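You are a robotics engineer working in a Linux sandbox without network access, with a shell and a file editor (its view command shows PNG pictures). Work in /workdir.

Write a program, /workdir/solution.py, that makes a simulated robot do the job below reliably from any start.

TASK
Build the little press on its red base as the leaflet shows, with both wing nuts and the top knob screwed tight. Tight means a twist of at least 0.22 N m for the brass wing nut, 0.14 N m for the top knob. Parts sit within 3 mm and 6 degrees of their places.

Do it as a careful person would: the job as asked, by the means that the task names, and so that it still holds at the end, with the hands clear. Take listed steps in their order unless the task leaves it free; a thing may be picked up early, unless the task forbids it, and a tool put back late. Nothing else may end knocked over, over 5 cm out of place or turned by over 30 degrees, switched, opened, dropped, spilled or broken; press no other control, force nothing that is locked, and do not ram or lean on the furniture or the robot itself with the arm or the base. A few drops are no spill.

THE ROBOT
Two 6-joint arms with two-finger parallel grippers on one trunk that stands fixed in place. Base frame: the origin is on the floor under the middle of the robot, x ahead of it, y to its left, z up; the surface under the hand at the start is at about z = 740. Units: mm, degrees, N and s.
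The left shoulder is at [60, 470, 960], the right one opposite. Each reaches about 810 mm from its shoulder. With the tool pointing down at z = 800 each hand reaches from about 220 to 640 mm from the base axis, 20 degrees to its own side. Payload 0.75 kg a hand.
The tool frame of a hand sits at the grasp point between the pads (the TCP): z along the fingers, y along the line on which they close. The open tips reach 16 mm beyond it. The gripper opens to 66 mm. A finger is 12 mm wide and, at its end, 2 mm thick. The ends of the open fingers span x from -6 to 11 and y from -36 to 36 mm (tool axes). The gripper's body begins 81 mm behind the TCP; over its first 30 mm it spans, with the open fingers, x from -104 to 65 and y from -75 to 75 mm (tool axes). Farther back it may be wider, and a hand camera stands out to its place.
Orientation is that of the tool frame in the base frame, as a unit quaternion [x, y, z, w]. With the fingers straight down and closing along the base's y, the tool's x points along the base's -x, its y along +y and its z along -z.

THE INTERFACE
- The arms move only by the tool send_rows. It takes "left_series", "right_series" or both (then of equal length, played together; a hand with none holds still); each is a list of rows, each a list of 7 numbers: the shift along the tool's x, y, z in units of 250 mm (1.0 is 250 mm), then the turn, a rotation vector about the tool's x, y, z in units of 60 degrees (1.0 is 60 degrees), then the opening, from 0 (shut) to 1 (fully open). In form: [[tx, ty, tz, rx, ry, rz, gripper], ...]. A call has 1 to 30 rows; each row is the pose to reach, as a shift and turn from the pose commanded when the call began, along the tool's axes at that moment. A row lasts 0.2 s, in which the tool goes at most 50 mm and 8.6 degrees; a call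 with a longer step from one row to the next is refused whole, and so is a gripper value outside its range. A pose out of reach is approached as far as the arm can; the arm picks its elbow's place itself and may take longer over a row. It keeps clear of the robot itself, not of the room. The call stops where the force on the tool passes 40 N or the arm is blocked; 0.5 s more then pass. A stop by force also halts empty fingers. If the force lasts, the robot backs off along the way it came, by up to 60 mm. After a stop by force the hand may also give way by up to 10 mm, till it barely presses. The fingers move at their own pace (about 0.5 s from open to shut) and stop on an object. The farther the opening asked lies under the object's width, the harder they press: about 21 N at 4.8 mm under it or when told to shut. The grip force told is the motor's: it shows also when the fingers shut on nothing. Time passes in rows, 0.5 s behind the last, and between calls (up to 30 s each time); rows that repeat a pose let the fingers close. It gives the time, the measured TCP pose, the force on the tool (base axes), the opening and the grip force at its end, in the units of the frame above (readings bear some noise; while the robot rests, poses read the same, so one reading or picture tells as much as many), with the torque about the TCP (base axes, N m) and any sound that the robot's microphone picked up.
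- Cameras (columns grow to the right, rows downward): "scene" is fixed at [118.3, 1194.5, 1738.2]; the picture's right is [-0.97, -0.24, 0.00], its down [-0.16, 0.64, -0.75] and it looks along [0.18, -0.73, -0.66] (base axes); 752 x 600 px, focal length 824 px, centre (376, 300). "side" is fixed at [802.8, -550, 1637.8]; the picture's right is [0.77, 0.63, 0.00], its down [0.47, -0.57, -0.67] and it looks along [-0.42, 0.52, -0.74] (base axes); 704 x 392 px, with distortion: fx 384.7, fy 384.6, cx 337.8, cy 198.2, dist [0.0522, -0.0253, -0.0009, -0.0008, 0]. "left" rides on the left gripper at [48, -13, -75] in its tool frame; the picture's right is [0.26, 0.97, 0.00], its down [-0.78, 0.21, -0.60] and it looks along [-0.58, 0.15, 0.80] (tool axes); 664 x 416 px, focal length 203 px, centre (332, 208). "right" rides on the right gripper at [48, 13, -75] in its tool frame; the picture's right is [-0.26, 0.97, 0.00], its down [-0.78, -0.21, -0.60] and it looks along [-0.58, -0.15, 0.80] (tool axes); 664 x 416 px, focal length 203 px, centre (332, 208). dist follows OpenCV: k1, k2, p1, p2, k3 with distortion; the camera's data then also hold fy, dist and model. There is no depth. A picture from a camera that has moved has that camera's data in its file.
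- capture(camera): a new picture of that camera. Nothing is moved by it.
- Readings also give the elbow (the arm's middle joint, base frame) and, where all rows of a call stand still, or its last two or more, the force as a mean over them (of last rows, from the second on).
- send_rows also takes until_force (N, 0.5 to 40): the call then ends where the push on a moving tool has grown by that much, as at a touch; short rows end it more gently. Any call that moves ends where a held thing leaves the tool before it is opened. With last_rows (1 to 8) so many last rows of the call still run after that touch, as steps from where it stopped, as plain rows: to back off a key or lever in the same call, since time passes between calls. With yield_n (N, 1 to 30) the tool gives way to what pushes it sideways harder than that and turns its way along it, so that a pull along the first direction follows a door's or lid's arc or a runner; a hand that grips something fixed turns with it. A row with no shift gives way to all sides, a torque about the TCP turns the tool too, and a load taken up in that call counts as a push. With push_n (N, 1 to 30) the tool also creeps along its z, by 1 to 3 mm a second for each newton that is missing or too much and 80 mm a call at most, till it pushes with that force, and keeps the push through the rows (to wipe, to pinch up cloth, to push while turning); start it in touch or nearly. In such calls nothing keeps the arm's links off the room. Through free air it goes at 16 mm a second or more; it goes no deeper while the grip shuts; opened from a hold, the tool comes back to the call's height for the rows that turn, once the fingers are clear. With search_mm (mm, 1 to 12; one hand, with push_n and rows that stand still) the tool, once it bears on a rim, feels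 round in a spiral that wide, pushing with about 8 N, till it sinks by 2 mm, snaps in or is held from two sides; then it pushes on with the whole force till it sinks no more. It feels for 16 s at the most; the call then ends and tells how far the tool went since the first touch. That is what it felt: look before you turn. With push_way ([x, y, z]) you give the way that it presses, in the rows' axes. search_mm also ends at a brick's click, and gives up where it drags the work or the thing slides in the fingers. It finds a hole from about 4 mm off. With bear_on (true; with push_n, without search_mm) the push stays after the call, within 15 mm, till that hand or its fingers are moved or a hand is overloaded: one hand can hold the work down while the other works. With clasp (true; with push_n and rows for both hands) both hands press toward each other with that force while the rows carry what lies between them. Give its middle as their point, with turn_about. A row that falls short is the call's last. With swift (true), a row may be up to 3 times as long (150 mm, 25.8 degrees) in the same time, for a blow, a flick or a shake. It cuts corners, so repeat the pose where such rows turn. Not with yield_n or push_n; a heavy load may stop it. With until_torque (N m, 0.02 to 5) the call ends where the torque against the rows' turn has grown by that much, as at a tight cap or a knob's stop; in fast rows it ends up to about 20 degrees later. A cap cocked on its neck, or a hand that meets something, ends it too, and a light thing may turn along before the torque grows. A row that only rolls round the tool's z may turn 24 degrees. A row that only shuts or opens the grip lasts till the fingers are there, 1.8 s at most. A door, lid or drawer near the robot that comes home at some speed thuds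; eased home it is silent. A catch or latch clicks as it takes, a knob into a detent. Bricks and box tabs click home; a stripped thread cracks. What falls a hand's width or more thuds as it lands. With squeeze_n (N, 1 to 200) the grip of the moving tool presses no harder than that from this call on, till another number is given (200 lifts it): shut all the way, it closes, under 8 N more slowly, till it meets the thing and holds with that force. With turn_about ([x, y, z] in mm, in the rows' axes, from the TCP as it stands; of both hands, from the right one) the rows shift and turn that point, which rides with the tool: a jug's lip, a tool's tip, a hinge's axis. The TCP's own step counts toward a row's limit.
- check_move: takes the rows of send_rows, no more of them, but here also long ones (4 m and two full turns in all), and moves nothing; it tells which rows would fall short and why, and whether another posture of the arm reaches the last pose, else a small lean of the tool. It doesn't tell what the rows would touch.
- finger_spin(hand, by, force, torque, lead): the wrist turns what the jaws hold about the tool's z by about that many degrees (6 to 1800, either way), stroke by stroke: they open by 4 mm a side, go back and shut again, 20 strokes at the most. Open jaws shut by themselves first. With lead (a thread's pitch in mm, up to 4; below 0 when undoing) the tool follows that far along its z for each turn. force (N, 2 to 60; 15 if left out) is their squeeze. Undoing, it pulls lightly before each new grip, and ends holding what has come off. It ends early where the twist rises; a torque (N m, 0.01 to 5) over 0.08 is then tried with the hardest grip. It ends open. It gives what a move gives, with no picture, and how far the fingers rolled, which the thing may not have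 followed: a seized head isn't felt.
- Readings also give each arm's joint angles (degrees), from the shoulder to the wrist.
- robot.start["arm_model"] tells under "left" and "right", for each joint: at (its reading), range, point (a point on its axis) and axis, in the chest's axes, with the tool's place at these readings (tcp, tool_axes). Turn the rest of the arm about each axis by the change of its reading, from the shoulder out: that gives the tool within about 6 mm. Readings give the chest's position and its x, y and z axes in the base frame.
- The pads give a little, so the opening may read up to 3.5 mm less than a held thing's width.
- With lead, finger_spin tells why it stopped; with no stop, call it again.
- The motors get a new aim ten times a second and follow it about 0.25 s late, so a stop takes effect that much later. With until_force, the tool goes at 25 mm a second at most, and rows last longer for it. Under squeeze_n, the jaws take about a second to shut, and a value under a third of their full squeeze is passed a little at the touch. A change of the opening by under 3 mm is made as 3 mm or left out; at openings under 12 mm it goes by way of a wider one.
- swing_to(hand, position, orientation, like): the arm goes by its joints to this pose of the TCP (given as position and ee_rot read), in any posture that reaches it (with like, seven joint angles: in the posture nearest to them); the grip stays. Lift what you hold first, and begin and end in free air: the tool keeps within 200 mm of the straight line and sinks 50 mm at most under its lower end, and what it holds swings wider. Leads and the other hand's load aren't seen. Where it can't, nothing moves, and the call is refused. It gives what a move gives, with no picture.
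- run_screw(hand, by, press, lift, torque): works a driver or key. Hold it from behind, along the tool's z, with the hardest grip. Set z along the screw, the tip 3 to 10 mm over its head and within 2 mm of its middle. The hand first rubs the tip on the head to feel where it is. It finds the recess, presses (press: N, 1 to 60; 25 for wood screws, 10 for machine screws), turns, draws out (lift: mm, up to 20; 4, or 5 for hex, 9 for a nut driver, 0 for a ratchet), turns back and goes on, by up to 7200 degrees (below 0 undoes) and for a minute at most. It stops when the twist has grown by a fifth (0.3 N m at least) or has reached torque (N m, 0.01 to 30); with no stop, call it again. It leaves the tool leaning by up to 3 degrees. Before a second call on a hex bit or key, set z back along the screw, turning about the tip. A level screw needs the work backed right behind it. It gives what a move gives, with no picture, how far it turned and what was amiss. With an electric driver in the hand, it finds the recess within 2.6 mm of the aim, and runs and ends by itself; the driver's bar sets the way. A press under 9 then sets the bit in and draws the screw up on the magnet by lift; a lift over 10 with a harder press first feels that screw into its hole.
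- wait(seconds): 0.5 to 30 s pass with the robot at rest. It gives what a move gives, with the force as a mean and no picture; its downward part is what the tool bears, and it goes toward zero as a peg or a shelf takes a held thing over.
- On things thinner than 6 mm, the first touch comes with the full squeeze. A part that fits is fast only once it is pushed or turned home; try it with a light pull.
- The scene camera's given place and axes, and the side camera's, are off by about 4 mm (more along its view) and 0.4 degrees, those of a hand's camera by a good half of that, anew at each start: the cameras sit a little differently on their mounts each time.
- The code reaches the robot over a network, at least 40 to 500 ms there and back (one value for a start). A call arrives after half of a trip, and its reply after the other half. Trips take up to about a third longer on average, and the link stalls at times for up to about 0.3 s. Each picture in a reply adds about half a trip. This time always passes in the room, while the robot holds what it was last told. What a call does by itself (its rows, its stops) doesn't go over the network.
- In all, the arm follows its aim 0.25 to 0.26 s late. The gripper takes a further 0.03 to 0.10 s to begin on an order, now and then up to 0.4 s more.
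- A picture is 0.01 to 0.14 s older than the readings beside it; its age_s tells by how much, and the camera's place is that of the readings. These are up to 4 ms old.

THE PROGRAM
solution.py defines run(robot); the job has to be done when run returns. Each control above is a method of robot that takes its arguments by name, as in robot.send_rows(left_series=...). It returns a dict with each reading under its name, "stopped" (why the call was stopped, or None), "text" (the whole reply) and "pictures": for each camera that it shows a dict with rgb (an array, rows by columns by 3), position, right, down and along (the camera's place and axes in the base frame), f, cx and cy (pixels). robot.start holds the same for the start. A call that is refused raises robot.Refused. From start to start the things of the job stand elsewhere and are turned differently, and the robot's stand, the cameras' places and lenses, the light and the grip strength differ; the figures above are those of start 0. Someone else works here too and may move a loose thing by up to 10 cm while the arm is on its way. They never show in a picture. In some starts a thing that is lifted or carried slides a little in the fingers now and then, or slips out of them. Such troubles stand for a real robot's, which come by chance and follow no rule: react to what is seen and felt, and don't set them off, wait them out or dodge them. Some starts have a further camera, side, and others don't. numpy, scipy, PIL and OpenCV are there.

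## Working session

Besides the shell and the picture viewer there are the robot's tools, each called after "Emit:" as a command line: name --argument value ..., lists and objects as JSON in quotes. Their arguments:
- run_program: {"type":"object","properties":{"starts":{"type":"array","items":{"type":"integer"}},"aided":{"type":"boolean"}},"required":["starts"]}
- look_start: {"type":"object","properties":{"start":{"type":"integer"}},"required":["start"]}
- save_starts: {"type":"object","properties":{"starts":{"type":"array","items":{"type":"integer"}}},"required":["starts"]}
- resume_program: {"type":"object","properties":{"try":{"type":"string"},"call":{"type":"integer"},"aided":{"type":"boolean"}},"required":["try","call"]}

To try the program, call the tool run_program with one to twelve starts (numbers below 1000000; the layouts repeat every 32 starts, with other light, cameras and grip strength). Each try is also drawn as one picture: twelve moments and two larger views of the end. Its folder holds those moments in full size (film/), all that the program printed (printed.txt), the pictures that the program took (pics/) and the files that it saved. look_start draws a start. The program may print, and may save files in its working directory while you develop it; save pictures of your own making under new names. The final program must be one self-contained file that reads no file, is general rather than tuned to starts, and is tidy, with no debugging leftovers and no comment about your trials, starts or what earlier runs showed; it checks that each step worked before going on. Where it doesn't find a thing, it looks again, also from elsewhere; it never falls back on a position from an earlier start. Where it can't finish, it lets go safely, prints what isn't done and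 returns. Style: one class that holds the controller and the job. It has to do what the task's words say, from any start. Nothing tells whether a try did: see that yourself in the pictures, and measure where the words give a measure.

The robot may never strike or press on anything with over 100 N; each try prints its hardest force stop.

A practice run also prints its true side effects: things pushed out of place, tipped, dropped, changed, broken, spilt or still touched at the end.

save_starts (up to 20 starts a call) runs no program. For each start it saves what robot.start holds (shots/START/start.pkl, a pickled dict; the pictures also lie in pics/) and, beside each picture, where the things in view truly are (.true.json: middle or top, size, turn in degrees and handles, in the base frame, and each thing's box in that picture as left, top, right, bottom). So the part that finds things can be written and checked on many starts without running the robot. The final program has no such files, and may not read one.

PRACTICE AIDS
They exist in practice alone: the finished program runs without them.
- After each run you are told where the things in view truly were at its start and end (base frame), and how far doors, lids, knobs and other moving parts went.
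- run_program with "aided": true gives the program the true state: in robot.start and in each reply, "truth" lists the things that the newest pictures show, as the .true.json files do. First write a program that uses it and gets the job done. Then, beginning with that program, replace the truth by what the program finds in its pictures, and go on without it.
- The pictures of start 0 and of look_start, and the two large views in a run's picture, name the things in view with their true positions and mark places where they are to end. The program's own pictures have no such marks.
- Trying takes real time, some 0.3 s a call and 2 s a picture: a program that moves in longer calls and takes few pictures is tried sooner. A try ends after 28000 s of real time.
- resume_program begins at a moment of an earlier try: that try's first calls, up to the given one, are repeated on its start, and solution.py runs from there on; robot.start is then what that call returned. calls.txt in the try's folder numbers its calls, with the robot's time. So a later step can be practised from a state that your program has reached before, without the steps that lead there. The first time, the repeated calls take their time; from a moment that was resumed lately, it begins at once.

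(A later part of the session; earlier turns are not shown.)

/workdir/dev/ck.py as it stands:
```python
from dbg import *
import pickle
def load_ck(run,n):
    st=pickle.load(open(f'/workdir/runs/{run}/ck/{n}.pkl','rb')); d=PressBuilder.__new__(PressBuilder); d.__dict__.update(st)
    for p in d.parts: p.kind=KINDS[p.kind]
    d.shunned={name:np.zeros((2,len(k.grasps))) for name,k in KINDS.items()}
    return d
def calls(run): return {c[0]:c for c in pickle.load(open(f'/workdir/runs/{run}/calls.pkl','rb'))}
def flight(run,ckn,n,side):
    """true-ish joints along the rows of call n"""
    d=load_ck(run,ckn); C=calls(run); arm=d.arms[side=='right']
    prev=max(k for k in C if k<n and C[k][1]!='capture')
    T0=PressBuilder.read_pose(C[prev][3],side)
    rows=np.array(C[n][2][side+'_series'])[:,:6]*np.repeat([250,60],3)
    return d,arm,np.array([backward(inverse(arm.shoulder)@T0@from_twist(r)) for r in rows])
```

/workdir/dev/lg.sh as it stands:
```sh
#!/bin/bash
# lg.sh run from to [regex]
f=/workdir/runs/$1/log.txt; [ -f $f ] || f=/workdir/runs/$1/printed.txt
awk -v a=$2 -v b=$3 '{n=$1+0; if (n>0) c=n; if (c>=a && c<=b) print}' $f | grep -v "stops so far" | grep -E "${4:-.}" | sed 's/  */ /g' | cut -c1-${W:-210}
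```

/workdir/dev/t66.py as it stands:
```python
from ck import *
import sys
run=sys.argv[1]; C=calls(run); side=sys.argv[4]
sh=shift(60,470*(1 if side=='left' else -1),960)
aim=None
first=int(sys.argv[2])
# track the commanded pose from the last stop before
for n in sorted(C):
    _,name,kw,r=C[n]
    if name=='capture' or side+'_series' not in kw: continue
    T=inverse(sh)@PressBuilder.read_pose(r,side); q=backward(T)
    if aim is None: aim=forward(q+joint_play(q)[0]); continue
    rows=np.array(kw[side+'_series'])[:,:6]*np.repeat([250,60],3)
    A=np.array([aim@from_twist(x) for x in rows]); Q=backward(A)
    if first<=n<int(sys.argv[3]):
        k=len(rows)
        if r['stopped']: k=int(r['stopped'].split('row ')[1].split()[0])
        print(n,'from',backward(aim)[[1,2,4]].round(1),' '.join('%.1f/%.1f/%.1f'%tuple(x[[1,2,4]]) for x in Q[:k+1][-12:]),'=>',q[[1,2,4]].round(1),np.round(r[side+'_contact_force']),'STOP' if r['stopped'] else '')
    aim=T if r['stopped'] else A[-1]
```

```bash
cd /workdir/dev; cat > t72.py <<'E'
import glob,re,os,numpy as np
for f in sorted(glob.glob('/workdir/runs/025_start*/log.txt')):
    cur=None; out=[]
    for l in open(f):
        m=re.search(r'driver (\w+) lean ([\d.]+)',l)
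        if m: cur=dict(side=m[1][0],lean=float(m[2]),a=[],b=[],c=[],e=0,set=[],nut=True); out.append(cur); continue
        if cur is None: continue
        if 'ADVANCE' in l: cur=None; continue
        m=re.search(r'settle (.*)\[.*elbow (\d+)',l)
        if m:
            cur['e']=int(m[2]); z=re.findall(r'\(\S+ \S+ ([-\d.]+)',m[1]); cur['set']+= [float(z[-1])] if z else []
        m=re.search(r'roll ([-\d.]+) -> ([-\d.]+) twist \S+ gap ([\d.]+) .*off \[(.*?)\]',l)
        if m:
            off=np.array(m[4].split(),float); gap=float(m[3]); roll=float(m[1])
            if gap>50: cur['a'].append(off)
            elif roll==105: cur['c'].append(off)
            elif roll<=-60: cur['b'].append(off)
    for c in out:
        if len(c['c'])>5:
            g=lambda k:'%s±%.1f'%(np.median(c[k],0).round(1),np.std(np.array(c[k])[:,2]))
            print(f.split('/')[3][-2:],c['side'],'lean',c['lean'],'e',c['e'],'n',len(c['c']),'settles',len(c['set']),'at %.1f'%np.median(c['set']),'| closed',g('b'),'| end',g('c'),'| back',g('a'))
E
python t72.py
```

```text
34 l lean 0.0 e 48 n 13 settles 10 at 0.6 | closed [ 1.  -0.4  1. ]±1.5 | end [-0.9 -1.   1.7]±1.2 | back [-0.6 -1.4  1.7]±0.9
34 r lean 0.0 e 50 n 13 settles 12 at 0.6 | closed [0.6 0.5 2.1]±1.3 | end [ 1.1 -1.8  2.7]±1.4 | back [ 2.3 -1.4  2.9]±1.8
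39 l lean 0.0 e 50 n 13 settles 12 at 0.4 | closed [1.8 0.3 1.4]±1.6 | end [-1.2 -1.6  1.4]±1.8 | back [ 0.6 -1.6  1.7]±2.1
39 r lean 0.0 e 50 n 13 settles 10 at -0.5 | closed [ 0.4  1.4 -0.7]±1.2 | end [ 1.1 -1.1 -0.1]±1.4 | back [ 1.9 -0.1  0.5]±1.5
44 l lean 12.0 e 39 n 13 settles 9 at -1.0 | closed [ 1.8  0.1 -0.8]±1.8 | end [-1.3 -1.   0.1]±2.0 | back [-0.7 -1.1  1.2]±2.1
45 l lean 0.0 e 65 n 13 settles 13 at 1.7 | closed [ 1.4 -0.4  2.4]±0.8 | end [-2.2 -2.4  2.8]±1.2 | back [ 0.2 -2.4  3.6]±1.1
45 r lean 0.0 e 66 n 13 settles 11 at 1.2 | closed [0.1 1.1 2.3]±0.7 | end [ 1.2 -0.7  2.5]±0.8 | back [1.6 0.3 3.3]±0.8
46 r lean 6.0 e 40 n 13 settles 5 at -1.3 | closed [-0.8  0.8 -0.1]±2.6 | end [-0.7 -0.3  0.2]±2.5 | back [-0.4 -0.9 -1.8]±2.4
46 l lean 4.0 e 40 n 13 settles 10 at -0.2 | closed [0.4 0.6 2. ]±1.6 | end [-1.3 -0.3  3.3]±2.8 | back [-0.9 -0.9  1.8]±2.6
48 r lean 14.0 e 38 n 29 settles 25 at 0.7 | closed [1.2 1.6 4.4]±2.3 | end [ 3.7 -3.5  8. ]±4.2 | back [ 3.  -0.6 14. ]±6.2
48 r lean 14.0 e 37 n 10 settles 7 at 0.3 | closed [ 2.5 -3.6  1.5]±2.9 | end [ 6.8 -4.2  9. ]±3.9 | back [ 8.1 -4.8 20.1]±7.5
49 l lean 0.0 e 76 n 13 settles 10 at 1.1 | closed [1.3 0.4 1.6]±1.2 | end [-1.7 -1.9  1.8]±0.9 | back [-0.4 -0.3  2. ]±0.9
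49 r lean 0.0 e 51 n 13 settles 14 at 0.6 | closed [0.3 1.6 5. ]±1.0 | end [ 3.2 -1.9  3.8]±1.5 | back [2.4 0.4 7.6]±2.3
50 l lean 0.0 e 45 n 13 settles 14 at 0.9 | closed [ 1.6 -0.1  2.2]±1.9 | end [-1.6 -2.   2.2]±1.7 | back [-0.4 -1.7  3.2]±1.5
50 r lean 0.0 e 49 n 13 settles 11 at 0.4 | closed [0.1 1.7 2.3]±1.3 | end [ 2.  -1.5  1.6]±2.0 | back [ 1.7 -0.3  3. ]±2.1
51 r lean 0.0 e 46 n 13 settles 13 at 1.3 | closed [0.  1.2 3. ]±1.5 | end [ 1.2 -1.3  2.4]±1.2 | back [ 1.4 -1.   4.3]±1.5
51 l lean 0.0 e 77 n 13 settles 12 at 1.9 | closed [1.2 0.  2.4]±0.7 | end [-1.4 -1.6  2.6]±0.6 | back [-0.6 -0.9  3. ]±0.6
```

```bash
cd /workdir/dev; for s in 44 46 49; do f=../runs/025_start$s/log.txt; n=$(grep -n "> tighten" $f | head -1 | cut -d: -f1); sed -n "$((n-3)),$((n+9))p" $f | grep -E "roll|tighten" | sed 's/  */ /g' | cut -c1-130; echo; done; W=130 ./lg.sh 025_start48 722 736 'roll|tighten|settle'; python t66.py 025_start48 722 732 right | cut -c1-200 | sed 's/ \([0-9.]*\/[0-9.]*\/[0-9.]* \)\{3,\}/ ... /'
```

```text
524 817s roll -70.0 -> -70.8 twist 0.12 gap 27.3 F [ 5 -6 -3] off [ 2.9 0.1 -1.7] [460 12 897] y-108 t0 z[886 909]
526 819s roll 105.0 -> -50.3 twist 0.03 gap 26.5 F [ 14 -18 -2] off [ 2.7 -1.8 -0.1] [460 12 897] y-130 t0 z[886 909]
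526 819s > tighten 
527 820s roll -46.8 -> -47.3 twist 0.10 gap 27.2 F [ 12 -17 -2] off [ 2.3 -2.2 0.1] [460 12 897] y-130 t0 z[886 909]
528 821s roll -43.3 -> -45.5 twist 0.40 gap 27.2 F [ 16 -21 -1] off [ 1.8 -2. 0.2] [460 12 897] y-131 t0 z[886 909]
529 822s roll -39.8 -> -43.8 twist 0.55 gap 27.6 F [-2 0 -9] off [ 1.9 -2. 0.4] [460 12 897] y-131 t0 z[886 909]
529 822s < tighten True
530 822s roll -55.8 -> -55.3 twist -0.01 gap 26.0 F [ 6 -6 -4] off [ 2.4 -2. 1.2] [460 12 897] y-132 t0 z[886 909]

696 1340s roll -70.0 -> -71.1 twist 0.13 gap 26.9 F [4 5 0] off [-1.1 2.9 4.8] [510 -88 897] y-15 t0 z[886 909]
698 1342s roll 105.0 -> -47.7 twist -0.01 gap 25.9 F [-3 -3 -7] off [1. 4.3 8. ] [510 -88 897] y-41 t0 z[886 909]
698 1342s > tighten 
699 1343s roll -44.2 -> -44.8 twist 0.07 gap 26.2 F [13 10 0] off [ 1. 3.9 10.9] [510 -88 897] y-41 t0 z[886 909]
700 1344s roll -40.7 -> -42.0 twist 0.14 gap 26.6 F [ 7 5 -3] off [ 1.1 3.5 10.9] [510 -88 897] y-41 t0 z[886 909]
701 1345s roll -37.2 -> -40.2 twist 0.46 gap 26.9 F [ 9 5 -3] off [ 1.1 3.2 10.9] [510 -88 897] y-42 t0 z[886 909]
701 1345s < tighten True
702 1346s roll -52.2 -> -51.9 twist -0.06 gap 25.9 F [19 17 1] off [ 1.4 4.5 11.7] [510 -88 897] y-42 t0 z[886 909]

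452 698s roll -70.0 -> -70.4 twist 0.05 gap 26.5 F [-1 2 -3] off [1.7 1.8 1.1] [410 138 897] y-97 t0 z[886 909]
454 700s roll 105.0 -> -55.4 twist -0.00 gap 25.7 F [ 2 -2 -7] off [2.5 2.1 2. ] [410 138 897] y-115 t0 z[886 909]
454 700s > tighten 
455 701s roll -52.0 -> -52.5 twist 0.07 gap 25.7 F [ 6 -6 -5] off [2.8 2. 2.8] [410 138 897] y-115 t0 z[886 909]
456 702s roll -48.5 -> -49.4 twist 0.11 gap 26.3 F [ 5 -6 -4] off [3.1 1.7 3.1] [410 138 897] y-115 t0 z[886 909]
457 703s roll -45.0 -> -48.0 twist 0.45 gap 26.5 F [-1 0 -8] off [3.1 1.6 3.2] [410 138 897] y-115 t0 z[886 909]
457 703s < tighten True
458 703s roll -60.0 -> -59.7 twist -0.00 gap 25.7 F [ 8 -8 -3] off [3.6 1.2 4.5] [410 138 897] y-115 t0 z[886 909]

723 1268s roll -125.5 -> -125.2 twist 0.05 gap 55.5 F [ 8 10 0] off [ 1.5 -2. 1.6] [510 -38 898] y176 t0 z[886 909]
724 1270s settle (0.1 -0.7 2.3|-6) [-0.6 -0.4 0.1] elbow 38
726 1272s roll -70.0 -> -70.3 twist 0.04 gap 25.9 F [17 16 3] off [-2.4 2.2 3.5] [510 -38 897] y170 t0 z[886 909]
728 1275s roll 105.0 -> -43.0 twist 0.06 gap 25.6 F [16 15 0] off [ 0.1 3.9 12.4] [510 -38 897] y143 t0 z[886 909]
728 1275s > tighten 
729 1276s roll -39.4 -> -39.9 twist 0.02 gap 25.5 F [22 20 2] off [ 0.3 4.9 12.6] [510 -38 897] y143 t0 z[886 909]
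730 1277s roll -35.9 -> -36.4 twist 0.01 gap 25.5 F [ 1 1 -6] off [-0.5 3.8 12.5] [510 -38 897] y143 t0 z[886 909]
731 1278s roll -32.4 -> -32.7 twist 0.03 gap 25.5 F [21 20 2] off [ 0.5 5.3 14.3] [510 -38 897] y143 t0 z[886 909]
732 1279s roll -28.9 -> -29.1 twist -0.03 gap 25.5 F [-3 -4 -5] off [ 0.6 4.9 15.8] [510 -38 897] y143 t0 z[886 909]
733 1280s roll -25.4 -> -25.9 twist -0.01 gap 25.5 F [ 4 4 -1] off [ 0.3 4.9 16.6] [510 -38 897] y143 t0 z[886 909]
734 1281s roll -21.9 -> -22.3 twist -0.01 gap 25.5 F [18 16 0] off [ 0.7 4.9 14.3] [510 -38 897] y143 t0 z[886 909]
735 1282s roll -18.4 -> -18.8 twist 0.00 gap 25.5 F [-5 -6 -5] off [-0.1 4.9 17.3] [510 -38 897] y143 t0 z[886 909]
735 1282s < tighten False
736 1284s roll 105.0 -> 104.5 twist 0.04 gap 25.5 F [ 2 4 -5] off [-0.7 4.9 12.4] [510 -38 897] y143 t0 z[886 909]
722 from [50.6 37.7 76.6] 50.3/37.4/76.9 => [50.7 37.9 76.2] [18. 16.  2.] 
723 from [50.3 37.4 76.9] ... 50.3/37.4
724 from [50.3 37.4 76.9] 50.3/37.7/76.6 => [50.4 38.5 76.1] [-7. -6. -6.] 
725 from [50.3 37.7 76.6] 50.3/37.7/76.8 => [50.5 38.3 76.1] [14. 14.  2.] 
726 from [50.3 37.7 76.8] ... => [50.5 38.1 76.4] [17. 16.  3.] 
727 from [50.3 37.7 76.8] ... => [50.5 37.6 76.3] [6. 6. 2.] STOP
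728 from [50.5 37.6 76.3] 49.1/37.1/76.3 => [50.3 37.  76.6] [16. 15. -0.] 
729 from [49.1 37.1 76.3] 49.1/37.1/76.3 => [50.3 37.1 76.2] [22. 20.  2.] 
730 from [49.1 37.1 76.3] 49.1/37.1/76.3 => [50.3 37.  76.7] [ 1.  1. -6.] 
731 from [49.1 37.1 76.3] 49.1/37.1/76.3 => [50.2 36.9 76.3] [21. 20.  2.] 
```

```bash
cd /workdir; ls dev dev/src; wc -l dev/src/*.py; cat solution.py
```

```text
dev:
__pycache__
a.txt
b.txt
bases.pkl
bench.py
build.sh
ck.py
cl.py
common.py
dbg.py
devrun.py
devrun_old.py
e1.py
e2.py
e3.py
e4.py
e5.py
e6.py
e7.py
e8.py
e9.py
ed.py
err0.pkl
errfit.py
fin.py
fing.py
geo.py
holds.py
jl.py
joint.py
kin.py
leaflets.pkl
lg.sh
lib0.py
lips.py
m14.txt
m3.txt
mock.py
press.py
press_023.py
press_024.py
press_old.py
ribs.py
shapefit.py
show.py
src
src_old
surveys.py
t1.py
t10.py
t11.py
t12.py
t13.py
t14.py
t15.py
t16.py
t17.py
t18.py
t19.py
t2.py
t20.py
t21.py
t22.py
t23.py
t24.py
t25.py
t26.py
t27.py
t28.py
t3.py
t30.py
t31.py
t32.py
t33.py
t34.py
t35.py
t36.py
t4.py
t40.py
t41.py
t42.py
t43.py
t44.py
t45.py
t46.py
t5.py
t50.py
t51.py
t52.py
t53.py
t54.py
t55.py
t56.py
t57.py
t58.py
t59.py
t6.py
t60.py
t61.py
t62.py
t63.py
t64.py
t65.py
t66.py
t67.py
t68.py
t69.py
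t7.py
t70.py
t71.py
t72.py
t8.py
t9.py
tr.py
vis.py

dev/src:
10_head.py
20_shapes.py
30_vision.py
40_room.py
50_plan.py
55_find.py
60_control.py
65_hands.py
70_job.py
   197 dev/src/10_head.py
   145 dev/src/20_shapes.py
   223 dev/src/30_vision.py
   133 dev/src/40_room.py
   236 dev/src/50_plan.py
   154 dev/src/55_find.py
   156 dev/src/60_control.py
   456 dev/src/65_hands.py
   288 dev/src/70_job.py
  1988 total
import sys
sys.path.insert(0,'/workdir/dev')
from devrun import *
class Exp(Dev):
    def plan_ahead(s,kind): return None
def run(robot):
    guarded(Exp(robot,limit=500,skip=('plate','stave','hoop','nut','wheel','knob')))
```

```bash
cd /workdir/dev; cat src/70_job.py
```

```text
    # -------------------------------------------------------------- screwing

    def driver_pose(self, part, axis_at, gap):
        """The arm and tool pose, as upright as reach allows, from which the wrist can turn a part."""
        layers, choices = height_map(self.bodies(part)), []
        for arm in self.arms:
            toward = axis_at - arm.shoulder[:3, 3]
            bearing = np.degrees(np.arctan2(toward[1], toward[0]))
            for lean in np.arange(0, 41, 2.0):
                rise = max(lean / 2 - 4, 0) if part.kind.name == 'nut' else 0
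                tool = shift(*axis_at + (0, 0, rise)) @ turn(Z, bearing) @ turn(Y, -lean) @ DOWN @ shift(z=-10)
                joints = np.tile(joints_for(arm, tool), (9, 1))
                joints[:, 5] = np.linspace(-160, 160, 9)
                if min(room_in_joints(joints[4]), room_in_joints(joints_for(arm, tool @ shift(z=-32))) + 7) > 2:
                    clear = arm_clearance(arm, joints, finger_points(gap) - (0, 0, 8), layers).min()
                    choices.append((lean + 30 * (clear < 0), lean, arm, tool_pose(arm, joints[4])))
        if not choices:
            raise RuntimeError('it is out of reach')
        return min(choices, key=lambda choice: choice[0])[1:]

    def turn_wrist(self, arm, roll, first=(), **options):
        """Rolls the wrist to an angle, after the aims in first. Returns whether it was stopped."""
        stopped = self.send(arm, [*first, np.r_[arm.aim[:5], roll]], **options)
        if stopped:
            self.relax(arm)
        return bool(stopped)

    def reach_back(self, arm, goal, gap, roll):
        """Opens the fingers, rolls back, and steers the tool to its place over the stud, off which it creeps."""
        self.set_opening(arm, gap)
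        self.relax(arm, squeeze_n=200)
        if self.turn_wrist(arm, roll) and self.turn_wrist(arm, roll):
            raise RuntimeError('the fingers are caught')
        if self.settle(arm, goal @ turn(Z, roll), 1.5, 2.5, ON_AXIS):
            self.relax(arm)

    @staticmethod
    def twist(arm):
        """The torque with which the wrist tightens, in N m."""
        return -np.dot(arm.reply[arm.side + '_ft_torque'], tool_pose(arm)[:3, Z])

    def take_over(self, arm, tool, part, seat, gap, roll):
        """Brings the open fingers, rolled so, round a part on its stud. Returns the unrolled tool's pose for that."""
        self.set_opening(arm, gap)
        self.travel(arm, tool @ turn(Z, roll) @ shift(z=-32))
        view = self.look(arm)
        self.sight_seat(view, part, seat, part.kind.drop)
        goal = self.base_error(view, self.bodies()[2:]) @ tool
        self.slide(arm, goal @ turn(Z, roll) @ shift(z=-8))
        self.settle(arm, shift(z=1.5) @ goal @ turn(Z, roll), 1.0, 1.5, ON_AXIS)
        return goal

    def tighten(self, arm, target, last):
        """Rolls on in small steps while the twist grows. Returns whether it has reached the target."""
        twists = [0.0]
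        while arm.aim[5] < last and (len(twists) < 8 or max(twists[-4:]) > 0.12):
            self.turn_wrist(arm, arm.aim[5] + 3.5)
            twists.append(self.twist(arm))
            if sum(twists[-2:]) > 2 * target or twists[-1] > target + 0.06:
                return True
        return False

    def screw_nut(self, part, seat):
        """Runs a wing nut down with the fingers set like a fork beside its boss, and tightens it."""
        _, arm, tool = self.driver_pose(part, seat[:3, 3] + (0, 0, 15), 56)
        goal = self.take_over(arm, tool, part, seat, 56, wrap(yaw_of(inverse(tool) @ part.pose) + 75, 180) - 75)
        free = yaw_of(inverse(tool) @ part.pose)
        for _ in range(24):
            start = wrap(free + 75, 180) - 75
            part.turned += 180
            self.reach_back(arm, goal, 56, start)
            self.set_opening(arm, 26)
            self.turn_wrist(arm, max(start, min(start + 60, -70)), [arm.aim])
            while arm.aim[5] < 100 and self.turn_wrist(arm, 105, until_torque=0.12):
                if self.tighten(arm, TIGHT['nut'], 166):
                    self.turn_wrist(arm, arm.joints[5] - 12)
                    return arm
            free = arm.joints[5] - 50
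            self.turn_wrist(arm, arm.joints[5] - 8)
        raise RuntimeError('it does not come tight')

    def screw_knob(self, part, seat):
        """Runs the knob down in a light grip, which slips when it seats, and tightens it in a hard one."""
        lean, arm, tool = self.driver_pose(part, seat[:3, 3] + (0, 0, 15), 40)
        swing = np.interp(lean, (4, 14, 20), (150, 80, 45))
        goal = self.take_over(arm, tool, part, seat, 40, -swing)
        for _ in range(12):
            turns = max(part.kind.drop / part.kind.pitch - part.turned / 360, 0.8)
            for _ in range(round(turns * 180 / swing)):
                self.grip_knob(arm, goal, -swing, 8)
                self.turn_wrist(arm, swing)
                part.turned += 2 * swing
            self.grip_knob(arm, goal, -30, 200)
            if self.tighten(arm, TIGHT['knob'], 45):
                self.turn_wrist(arm, arm.joints[5])
                self.set_gap(arm, 40)
                return arm
        raise RuntimeError('it does not come tight')

    def grip_knob(self, arm, goal, roll, squeeze):
        self.reach_back(arm, goal, 40, roll)
        self.set_gap(arm, 0, squeeze_n=squeeze)
        if not 22 < arm.gap < 32:
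            raise RuntimeError('the grip missed')

    def screw_down(self, part):
        seat = self.base @ part.kind.seats[part.seat]
        arm = (self.screw_nut if part.kind.name == 'nut' else self.screw_knob)(part, seat)
        self.back_off(arm, 40)
        if part.turned < 0.85 * 360 * part.kind.drop / part.kind.pitch:
            raise RuntimeError('it binds before its seat')
        self.check_seat(arm, part, seat)
        part.done = True

    # -------------------------------------------------------------- planning

    def loose(self, kind):
        return [part for part in self.parts if part.kind is kind and part.seat is None]

    def press(self):
        """The bodies on the table without the loose parts."""
        return self.bodies(*[part for part in self.parts if part.seat is None])

    def open_seats(self, kind):
        taken = [part.seat for part in self.parts if part.kind is kind]
        return [number for number in range(len(kind.seats)) if number not in taken]

    def start_costs(self, part, layers):
        kind = part.kind
        costs = grasp_costs(self.arms, kind, levelled(kind, part.pose)[None], kind.spare, 15, layers)[0]
        return costs + kind.costs + self.shunned[kind.name]

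    def plan_direct(self, part, number, layers):
        """The best move that takes a part straight to a seat."""
        goals, at_goals = goal_costs(self.arms, part.kind, self.base @ part.kind.seats[number], layers)
        upright = 0 if tilt_of(part.pose) < 12 else np.inf
        plan = plan_leg(self.arms, part, self.start_costs(part, layers), goals, goals, at_goals + upright)
        plan.seat = number
        return plan

    def plan_relay(self, parts, number, press, keep_free=()):
        """The best move that sets one of the parts down where it can be taken on to a seat of this press."""
        kind = parts[0].kind
        _, at_goals = goal_costs(self.arms, kind, self.base @ kind.seats[number], height_map(press))
        layers = height_map([*self.bodies(), *press, *keep_free])
        ways = kind.stands[:1] if all(tilt_of(part.pose) < 12 for part in parts) else kind.stands
        puts, stands = free_places(kind, ways, layers, self.base)
        if not len(puts):
            return SimpleNamespace(cost=np.inf)
        onward = relay_costs(self.arms, kind, puts, stands, at_goals, layers)
        return cheapest(plan_leg(self.arms, part, self.start_costs(part, height_map(self.bodies(part))),
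                                 puts, stands, onward) for part in parts)

    def plan_fitting(self, kind):
        """The next move for a part of this kind, toward the seat that is hardest to get at."""
        layers = height_map(self.press())
        at_seats = {number: goal_costs(self.arms, kind, self.base @ kind.seats[number], layers)[1].min()
                    for number in self.open_seats(kind)}
        number = max(at_seats, key=at_seats.get)
        best = cheapest(self.plan_direct(part, number, height_map(self.bodies(part))) for part in self.loose(kind))
        if best.cost > at_seats[number] + RELAY_COST + 1:
            best = cheapest([best, self.plan_relay(self.loose(kind), number, self.press())])
        if not np.isfinite(best.cost):
            raise RuntimeError('no grasp can be found for it')
        return best

    def plan_ahead(self, kind):
        """A move that gets a part out of a place where it would be shut in when its turn comes, or None."""
        kinds, between_arms = list(KINDS.values()), (ELBOW_ROOM, shift(self.base[0, 3] - TABLE_FRONT, 0, TABLE_Z))
        for step in range(list(KINDS).index(kind.name), len(kinds)):
            earlier = kinds[:step + (kinds[step].name == 'stave')]
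            press = [(other.shape, self.base @ seat) for other in earlier for seat in other.seats]
            gone = [part for part in self.parts if part.kind.name in list(KINDS)[:step + 1]]
            for part in self.loose(kinds[step]):
                then = self.start_costs(part, height_map(self.bodies(*gone) + press)).min()
                if then < 8:
                    continue
                now = self.start_costs(part, height_map(self.bodies(part))).min()
                for other in self.in_the_way(part, min(now, then)):
                    keep_free = [*press, between_arms, (ELBOW_ROOM, spot_of(part.kind, part.pose))]
                    if (plan := self.plan_relay([other], 0, self.press(), keep_free)).cost < 40:
                        return plan
                if then > now + 4:
                    if (plan := self.plan_relay([part], 0, self.press() + press, [between_arms])).cost < then + 25:
                        return plan
        return None

    def in_the_way(self, part, cost):
        """The loose parts that stand in the way of a grasp on a part that is much better than this cost."""
        alone = self.start_costs(part, height_map(self.press()))
        if cost < max(alone.min() + 6, 16):
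            return []
        return [other for other in self.parts if other.seat is None and other is not part
                and self.start_costs(part, height_map(self.press() + [(other.kind.shape, other.pose)]))
                .flat[alone.argmin()] > alone.min() + 3]

    def shun(self, plan):
        """Makes a grasp that has failed, and those like it, dearer."""
        kind = plan.part.kind
        apart = to_twist(inverse(plan.grasp) @ kind.grasps)
        like = np.exp(-np.square(apart / np.repeat([15, 25], 3)).sum(1))
        self.shunned[kind.name][[arm is plan.arm for arm in self.arms]] += 2.5 * like

    # -------------------------------------------------------------- the job

    def get_bearings(self):
        views = [make_view(picture, given_pose(picture)) for picture in self.robot.start['pictures'].values()]
        for arm in self.arms:
            self.park(arm)
        fixed = self.fixed_views()
        self.base = find_base(fixed)
        if self.base is None:
            self.base = find_base(views + fixed + [self.look(arm) for arm in self.arms])
        if self.base is None:
            self.base = find_base(self.survey(0))
        if self.base is None:
            raise RuntimeError('the base is nowhere to be seen')
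        self.leaflet = self.base @ shift(225)
        self.leaflet = next(pose for pose in (find_leaflet(self.set_right(fixed) or fixed, self.base), self.leaflet)
                            if pose is not None)
        for arm in self.arms:
            self.calibrate_on_base(arm)
        self.take_stock()

    def undone(self):
        """The kinds of part that are not yet all in place, in the leaflet's order."""
        return [kind for kind in KINDS.values()
                if sum(part.kind is kind and part.done for part in self.parts) < len(kind.seats)]

    def advance(self, kind):
        """Makes the next move of the step for this kind of part."""
        for part in self.parts:
            if part.seat is not None and not part.done:
                return self.screw_down(part)
        if not self.loose(kind):
            raise RuntimeError('it is nowhere to be seen')
        plan = self.plan_ahead(kind) or self.plan_fitting(kind)
        try:
            if self.pick_up(plan):
                (self.relay if plan.seat is None else self.fit_in)(plan)
        except RuntimeError:
            if any(part is plan.part for part in self.parts):
                self.shun(plan)
            raise

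    def withdraw(self):
        """Puts back what the hands hold and takes them clear."""
        for arm in self.arms:
            if arm.held:
                with suppress(RuntimeError):
                    self.slide(arm, shift(z=arm.held.kind.entry + 15) @ tool_pose(arm))
            if arm.held:
                self.put_aside(arm)
            if not arm.parked:
                with suppress(RuntimeError):
                    if not arm.held and arm.opening == 0:
                        self.set_gap(arm, arm.gap + 10, squeeze_n=200)
                    self.back_off(arm, 40)
                self.park(arm)

    def build(self):
        self.get_bearings()
        setbacks = 0
        for _ in range(MOST_MOVES):
            if not self.undone() or setbacks > MOST_SETBACKS:
                return
            kind = self.undone()[0]
            try:
                self.advance(kind)
            except RuntimeError as trouble:
                print(f'{kind.name}: {trouble}')
                setbacks += 1
                self.withdraw()
                self.take_stock()

    def run(self):
        try:
            self.build()
        except (RuntimeError, self.robot.Refused) as trouble:
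            print(f'Cannot go on: {trouble}')
        with suppress(RuntimeError, self.robot.Refused):
            self.withdraw()
        names = [kind.name for kind in self.undone()]
        print('Not done: ' + ', '.join(names) if names else 'The press is built.')


def run(robot):
    PressBuilder(robot).run()
```

```bash
cd /workdir/dev; cat src/60_control.py
```

```text
# ------------------------------------------------------------------ the controller and the job

PARKED = np.array([28.0, -28, 113, 0, 95, 0])
SURVEY = np.array([[-30.0, 15, 80, 0, 100, 0], [-45, 15, 80, 0, 40, -150], [-15, 0, 110, 0, 40, -150],
                   [15, 0, 95, 0, 55, -150]])
ELSEWHERE = np.array([[0, 0, 0, 0, 0, 0], [8, 0, 0, 0, 8, 55], [-6, -12, 16, 0, 5, 110]])
ON_AXIS = np.array([0, 0, 10.0])
TIGHT = {'nut': 0.36, 'knob': 0.28}
MOST_SETBACKS = 24
MOST_MOVES = 70


class PressBuilder:
    """Drives the two arms through the job. A step that does not work raises RuntimeError."""

    def __init__(self, robot):
        self.robot = robot
        self.arms = [self.make_arm(side, robot.start) for side in ('left', 'right')]
        self.cameras = [camera for camera in ('scene', 'side') if camera in robot.start['pictures']]
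        self.base = self.leaflet = None
        self.parts, self.mistakes = [], []
        self.shunned = {name: np.zeros((2, len(kind.grasps))) for name, kind in KINDS.items()}

    # -------------------------------------------------------------- arms and their calibration

    @staticmethod
    def read_pose(reply, side):
        pose = shift(*reply[side + '_position'])
        pose[:3, :3] = Rotation.from_quat(reply[side + '_ee_rot']).as_matrix()
        return pose

    def make_arm(self, side, start):
        shoulder = shift(*np.add(start['chest position'], start['arm_model'][side]['point'][1]))
        tool, picture, gap = self.read_pose(start, side), start['pictures'][side], start[side + '_finger_gap']
        given_mount = inverse(tool) @ given_pose(picture)
        mount = fit_mount(picture, given_mount, gap)
        joints, sign = backward(inverse(shoulder) @ tool), np.sign(shoulder[1, 3])
        return SimpleNamespace(
            side=side, mirror=np.array([sign, 1, 1, sign, 1, sign]), shoulder=shoulder, given_mount=given_mount,
            seen_mount=mount, stand=shoulder, offsets=np.zeros(6), mount=mount, errors=np.zeros(15), sightings=[],
            joints=joints, aim=joints + joint_play(joints)[0], gap=gap, opening=1.0, reply=start,
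            held=None, grip=None, plan=None, parked=False, free_force=3.5)

    def calibrate(self, arm):
        """Fits the joints' zeros, the arm's stand and the camera's turn to all sightings of the base."""
        joints, seen, weights = (np.array(column) for column in zip(*arm.sightings))
        usual = np.array([1.5, 1.5, 1.5, 3, 2, 2, 7, 7, 5, .5, .5, .1, .2, .2, .2])

        def misfit(errors):
            arm.offsets, arm.stand = errors[:6], arm.shoulder @ from_twist(errors[6:12])
            arm.mount = shift(*FINGERTIP) @ from_twist(np.r_[0, 0, 0, errors[12:]]) @ shift(*-FINGERTIP) @ arm.seen_mount
            gaps = to_twist(inverse(self.base) @ tool_pose(arm, joints) @ arm.mount @ seen)
            gaps = np.einsum('nij,nj->ni', weights, gaps)
            return np.r_[(gaps / (1 + np.square(gaps).sum(1, keepdims=True) / 200) ** 0.25).ravel(), errors / usual]

        arm.errors = least_squares(misfit, arm.errors, x_scale=usual, max_nfev=20).x
        misfit(arm.errors)

    def sight_base(self, arm, view):
        """Measures the base in a hand's picture and refines that arm's calibration with it."""
        fit = fit_base_freely(view, self.base, 50 if len(arm.sightings) < 3 else 12)
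        if fit.quality > 0.4 and fit.weight > 200:
            seen = inverse(view.pose) @ fit.pose
            lever = carry_over(inverse(seen))
            doubt = inverse(fit.knowledge + 1e-3 * np.eye(6)) + lever @ spread(.4, .4, .4, .1, .1, .1) @ lever.T
            arm.sightings.append((arm.joints, seen, inverse(np.linalg.cholesky(doubt))))
            self.calibrate(arm)
        return fit

    def look_round(self, arms, point, distances, leeway):
        """Yields arms with their pictures of a point, from postures as unlike each other as can be."""
        tools = np.array([shift(*point) @ turn(Z, yaw) @ turn(Y, lean) @ DOWN @ shift(-15, 0, -away)
                          for yaw in range(0, 360, 30) for lean in (-40, -25, -10, 10, 25, 40) for away in distances])
        layers = height_map(self.bodies())
        costs = np.array([station_costs(arm, tools, FULL_GAP, 0, layers, leeway) for arm in arms])
        postures = np.array([joints_for(arm, tools) for arm in arms]) * (1, 1, 1, 1, 1, .5)
        apart = np.where(costs < 4, 90 - 12 * costs, -np.inf)
        while np.isfinite(apart.max()):
            number, best = np.unravel_index(apart.argmax(), apart.shape)
            arm, unlike = arms[number], np.linalg.norm(postures[number] - postures[number, best], axis=1)
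            apart[number] = np.fmin(apart[number], np.where(unlike > 15, unlike - 12 * costs[number], -np.inf))
            with suppress(RuntimeError):
                self.set_opening(arm, FULL_GAP)
                self.travel(arm, tools[best])
                yield arm, self.look(arm)

    def calibrate_on_base(self, arm):
        for _, view in islice(self.look_round([arm], apply(self.base, (0, 0, 40)), (205, 245), 22), 10):
            self.sight_base(arm, view)
            if len(arm.sightings) >= 5:
                return
        if len(arm.sightings) < 3:
            raise RuntimeError('the base cannot be made out')

    # -------------------------------------------------------------- moving

    def send(self, arm, aims, hold=0, slow=1, **options):
        """Plays the motors' aims as rows. Returns why the arm stopped short, or None."""
        stride = 28 if arm.held else 45
        steps = [step for start, aim in pairwise([arm.aim, *aims]) for step in paced(start, aim, stride, slow)]
        steps += steps[-1:] * hold
        for first in range(0, len(steps), 30):
            some = np.array(steps[first:first + 30])
            twists = to_twist(inverse(forward(arm.aim)) @ forward(some)) / np.repeat([250, 60], 3)
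            rows = [[*map(float, twist), float(arm.opening)] for twist in twists]
            arm.reply = self.robot.send_rows(**{arm.side + '_series': rows}, **options)
            arm.gap = arm.reply[arm.side + '_finger_gap']
            arm.joints = backward(inverse(arm.shoulder) @ self.read_pose(arm.reply, arm.side))
            arm.aim = arm.joints.copy() if arm.reply['stopped'] else some[-1]
            if arm.held and arm.gap < arm.plan.width / 2:
                self.forget(arm.held)
                arm.held = None
                raise RuntimeError('it slipped out of the fingers')
            if arm.reply['stopped']:
                return arm.reply['stopped']
        return None

    def drive(self, arm, path, free=True, hold=0, slow=1):
        """Takes the joints along a path, leading each by the play that its friction leaves.

        A free arm's miss at the end tells where its motors truly aim. The friction of
        a stretched arm reads as a force, so after a stop such an arm tries again, more slowly.
        """
        middle, half = joint_play(arm.joints)
        side = np.clip((arm.aim - arm.joints - middle) / half, -1, 1)
        aims, legs, postures = [], list(pairwise([arm.joints, *path])), [arm.joints, *path]
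        if free and (slow > 1 or arm.held and arm.held.kind.weight) and np.array(postures)[:, 2].min() < 56:
            postures[1:] = in_turns(postures)
        for last, joints in pairwise(postures):
            side = np.clip(side + 4 * (joints - last), -1, 1)
            middle, half = joint_play(joints)
            aims.append(joints + middle + side * half)
        if self.send(arm, aims, hold, slow):
            if slow > 2 or arm.joints[2] > 65:
                raise RuntimeError('the arm was stopped on its way')
            detours = [np.linalg.norm([a - arm.joints, b - arm.joints, a - b], axis=1) @ (1, 1, -1) for a, b in legs]
            self.drive(arm, path[np.argmin(detours):], free, hold, slow + 1)
        elif free:
            arm.aim = arm.aim + 0.4 * (arm.joints - path[-1])

    def relax(self, arm, **options):
        """Aims the motors at the middle of their play, so that the tool pushes on nothing."""
        for _ in range(2):
            if not self.send(arm, [arm.joints + joint_play(arm.joints)[0]], **options):
                return
        raise RuntimeError('the arm is caught')

    @staticmethod
    def set_opening(arm, gap):
        """Has the fingers go to this gap with the next move."""
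        arm.opening = float(np.clip(gap / FULL_GAP, 0, 1))

    def set_gap(self, arm, gap, **options):
        self.set_opening(arm, gap)
        self.send(arm, [arm.aim], **options)
```

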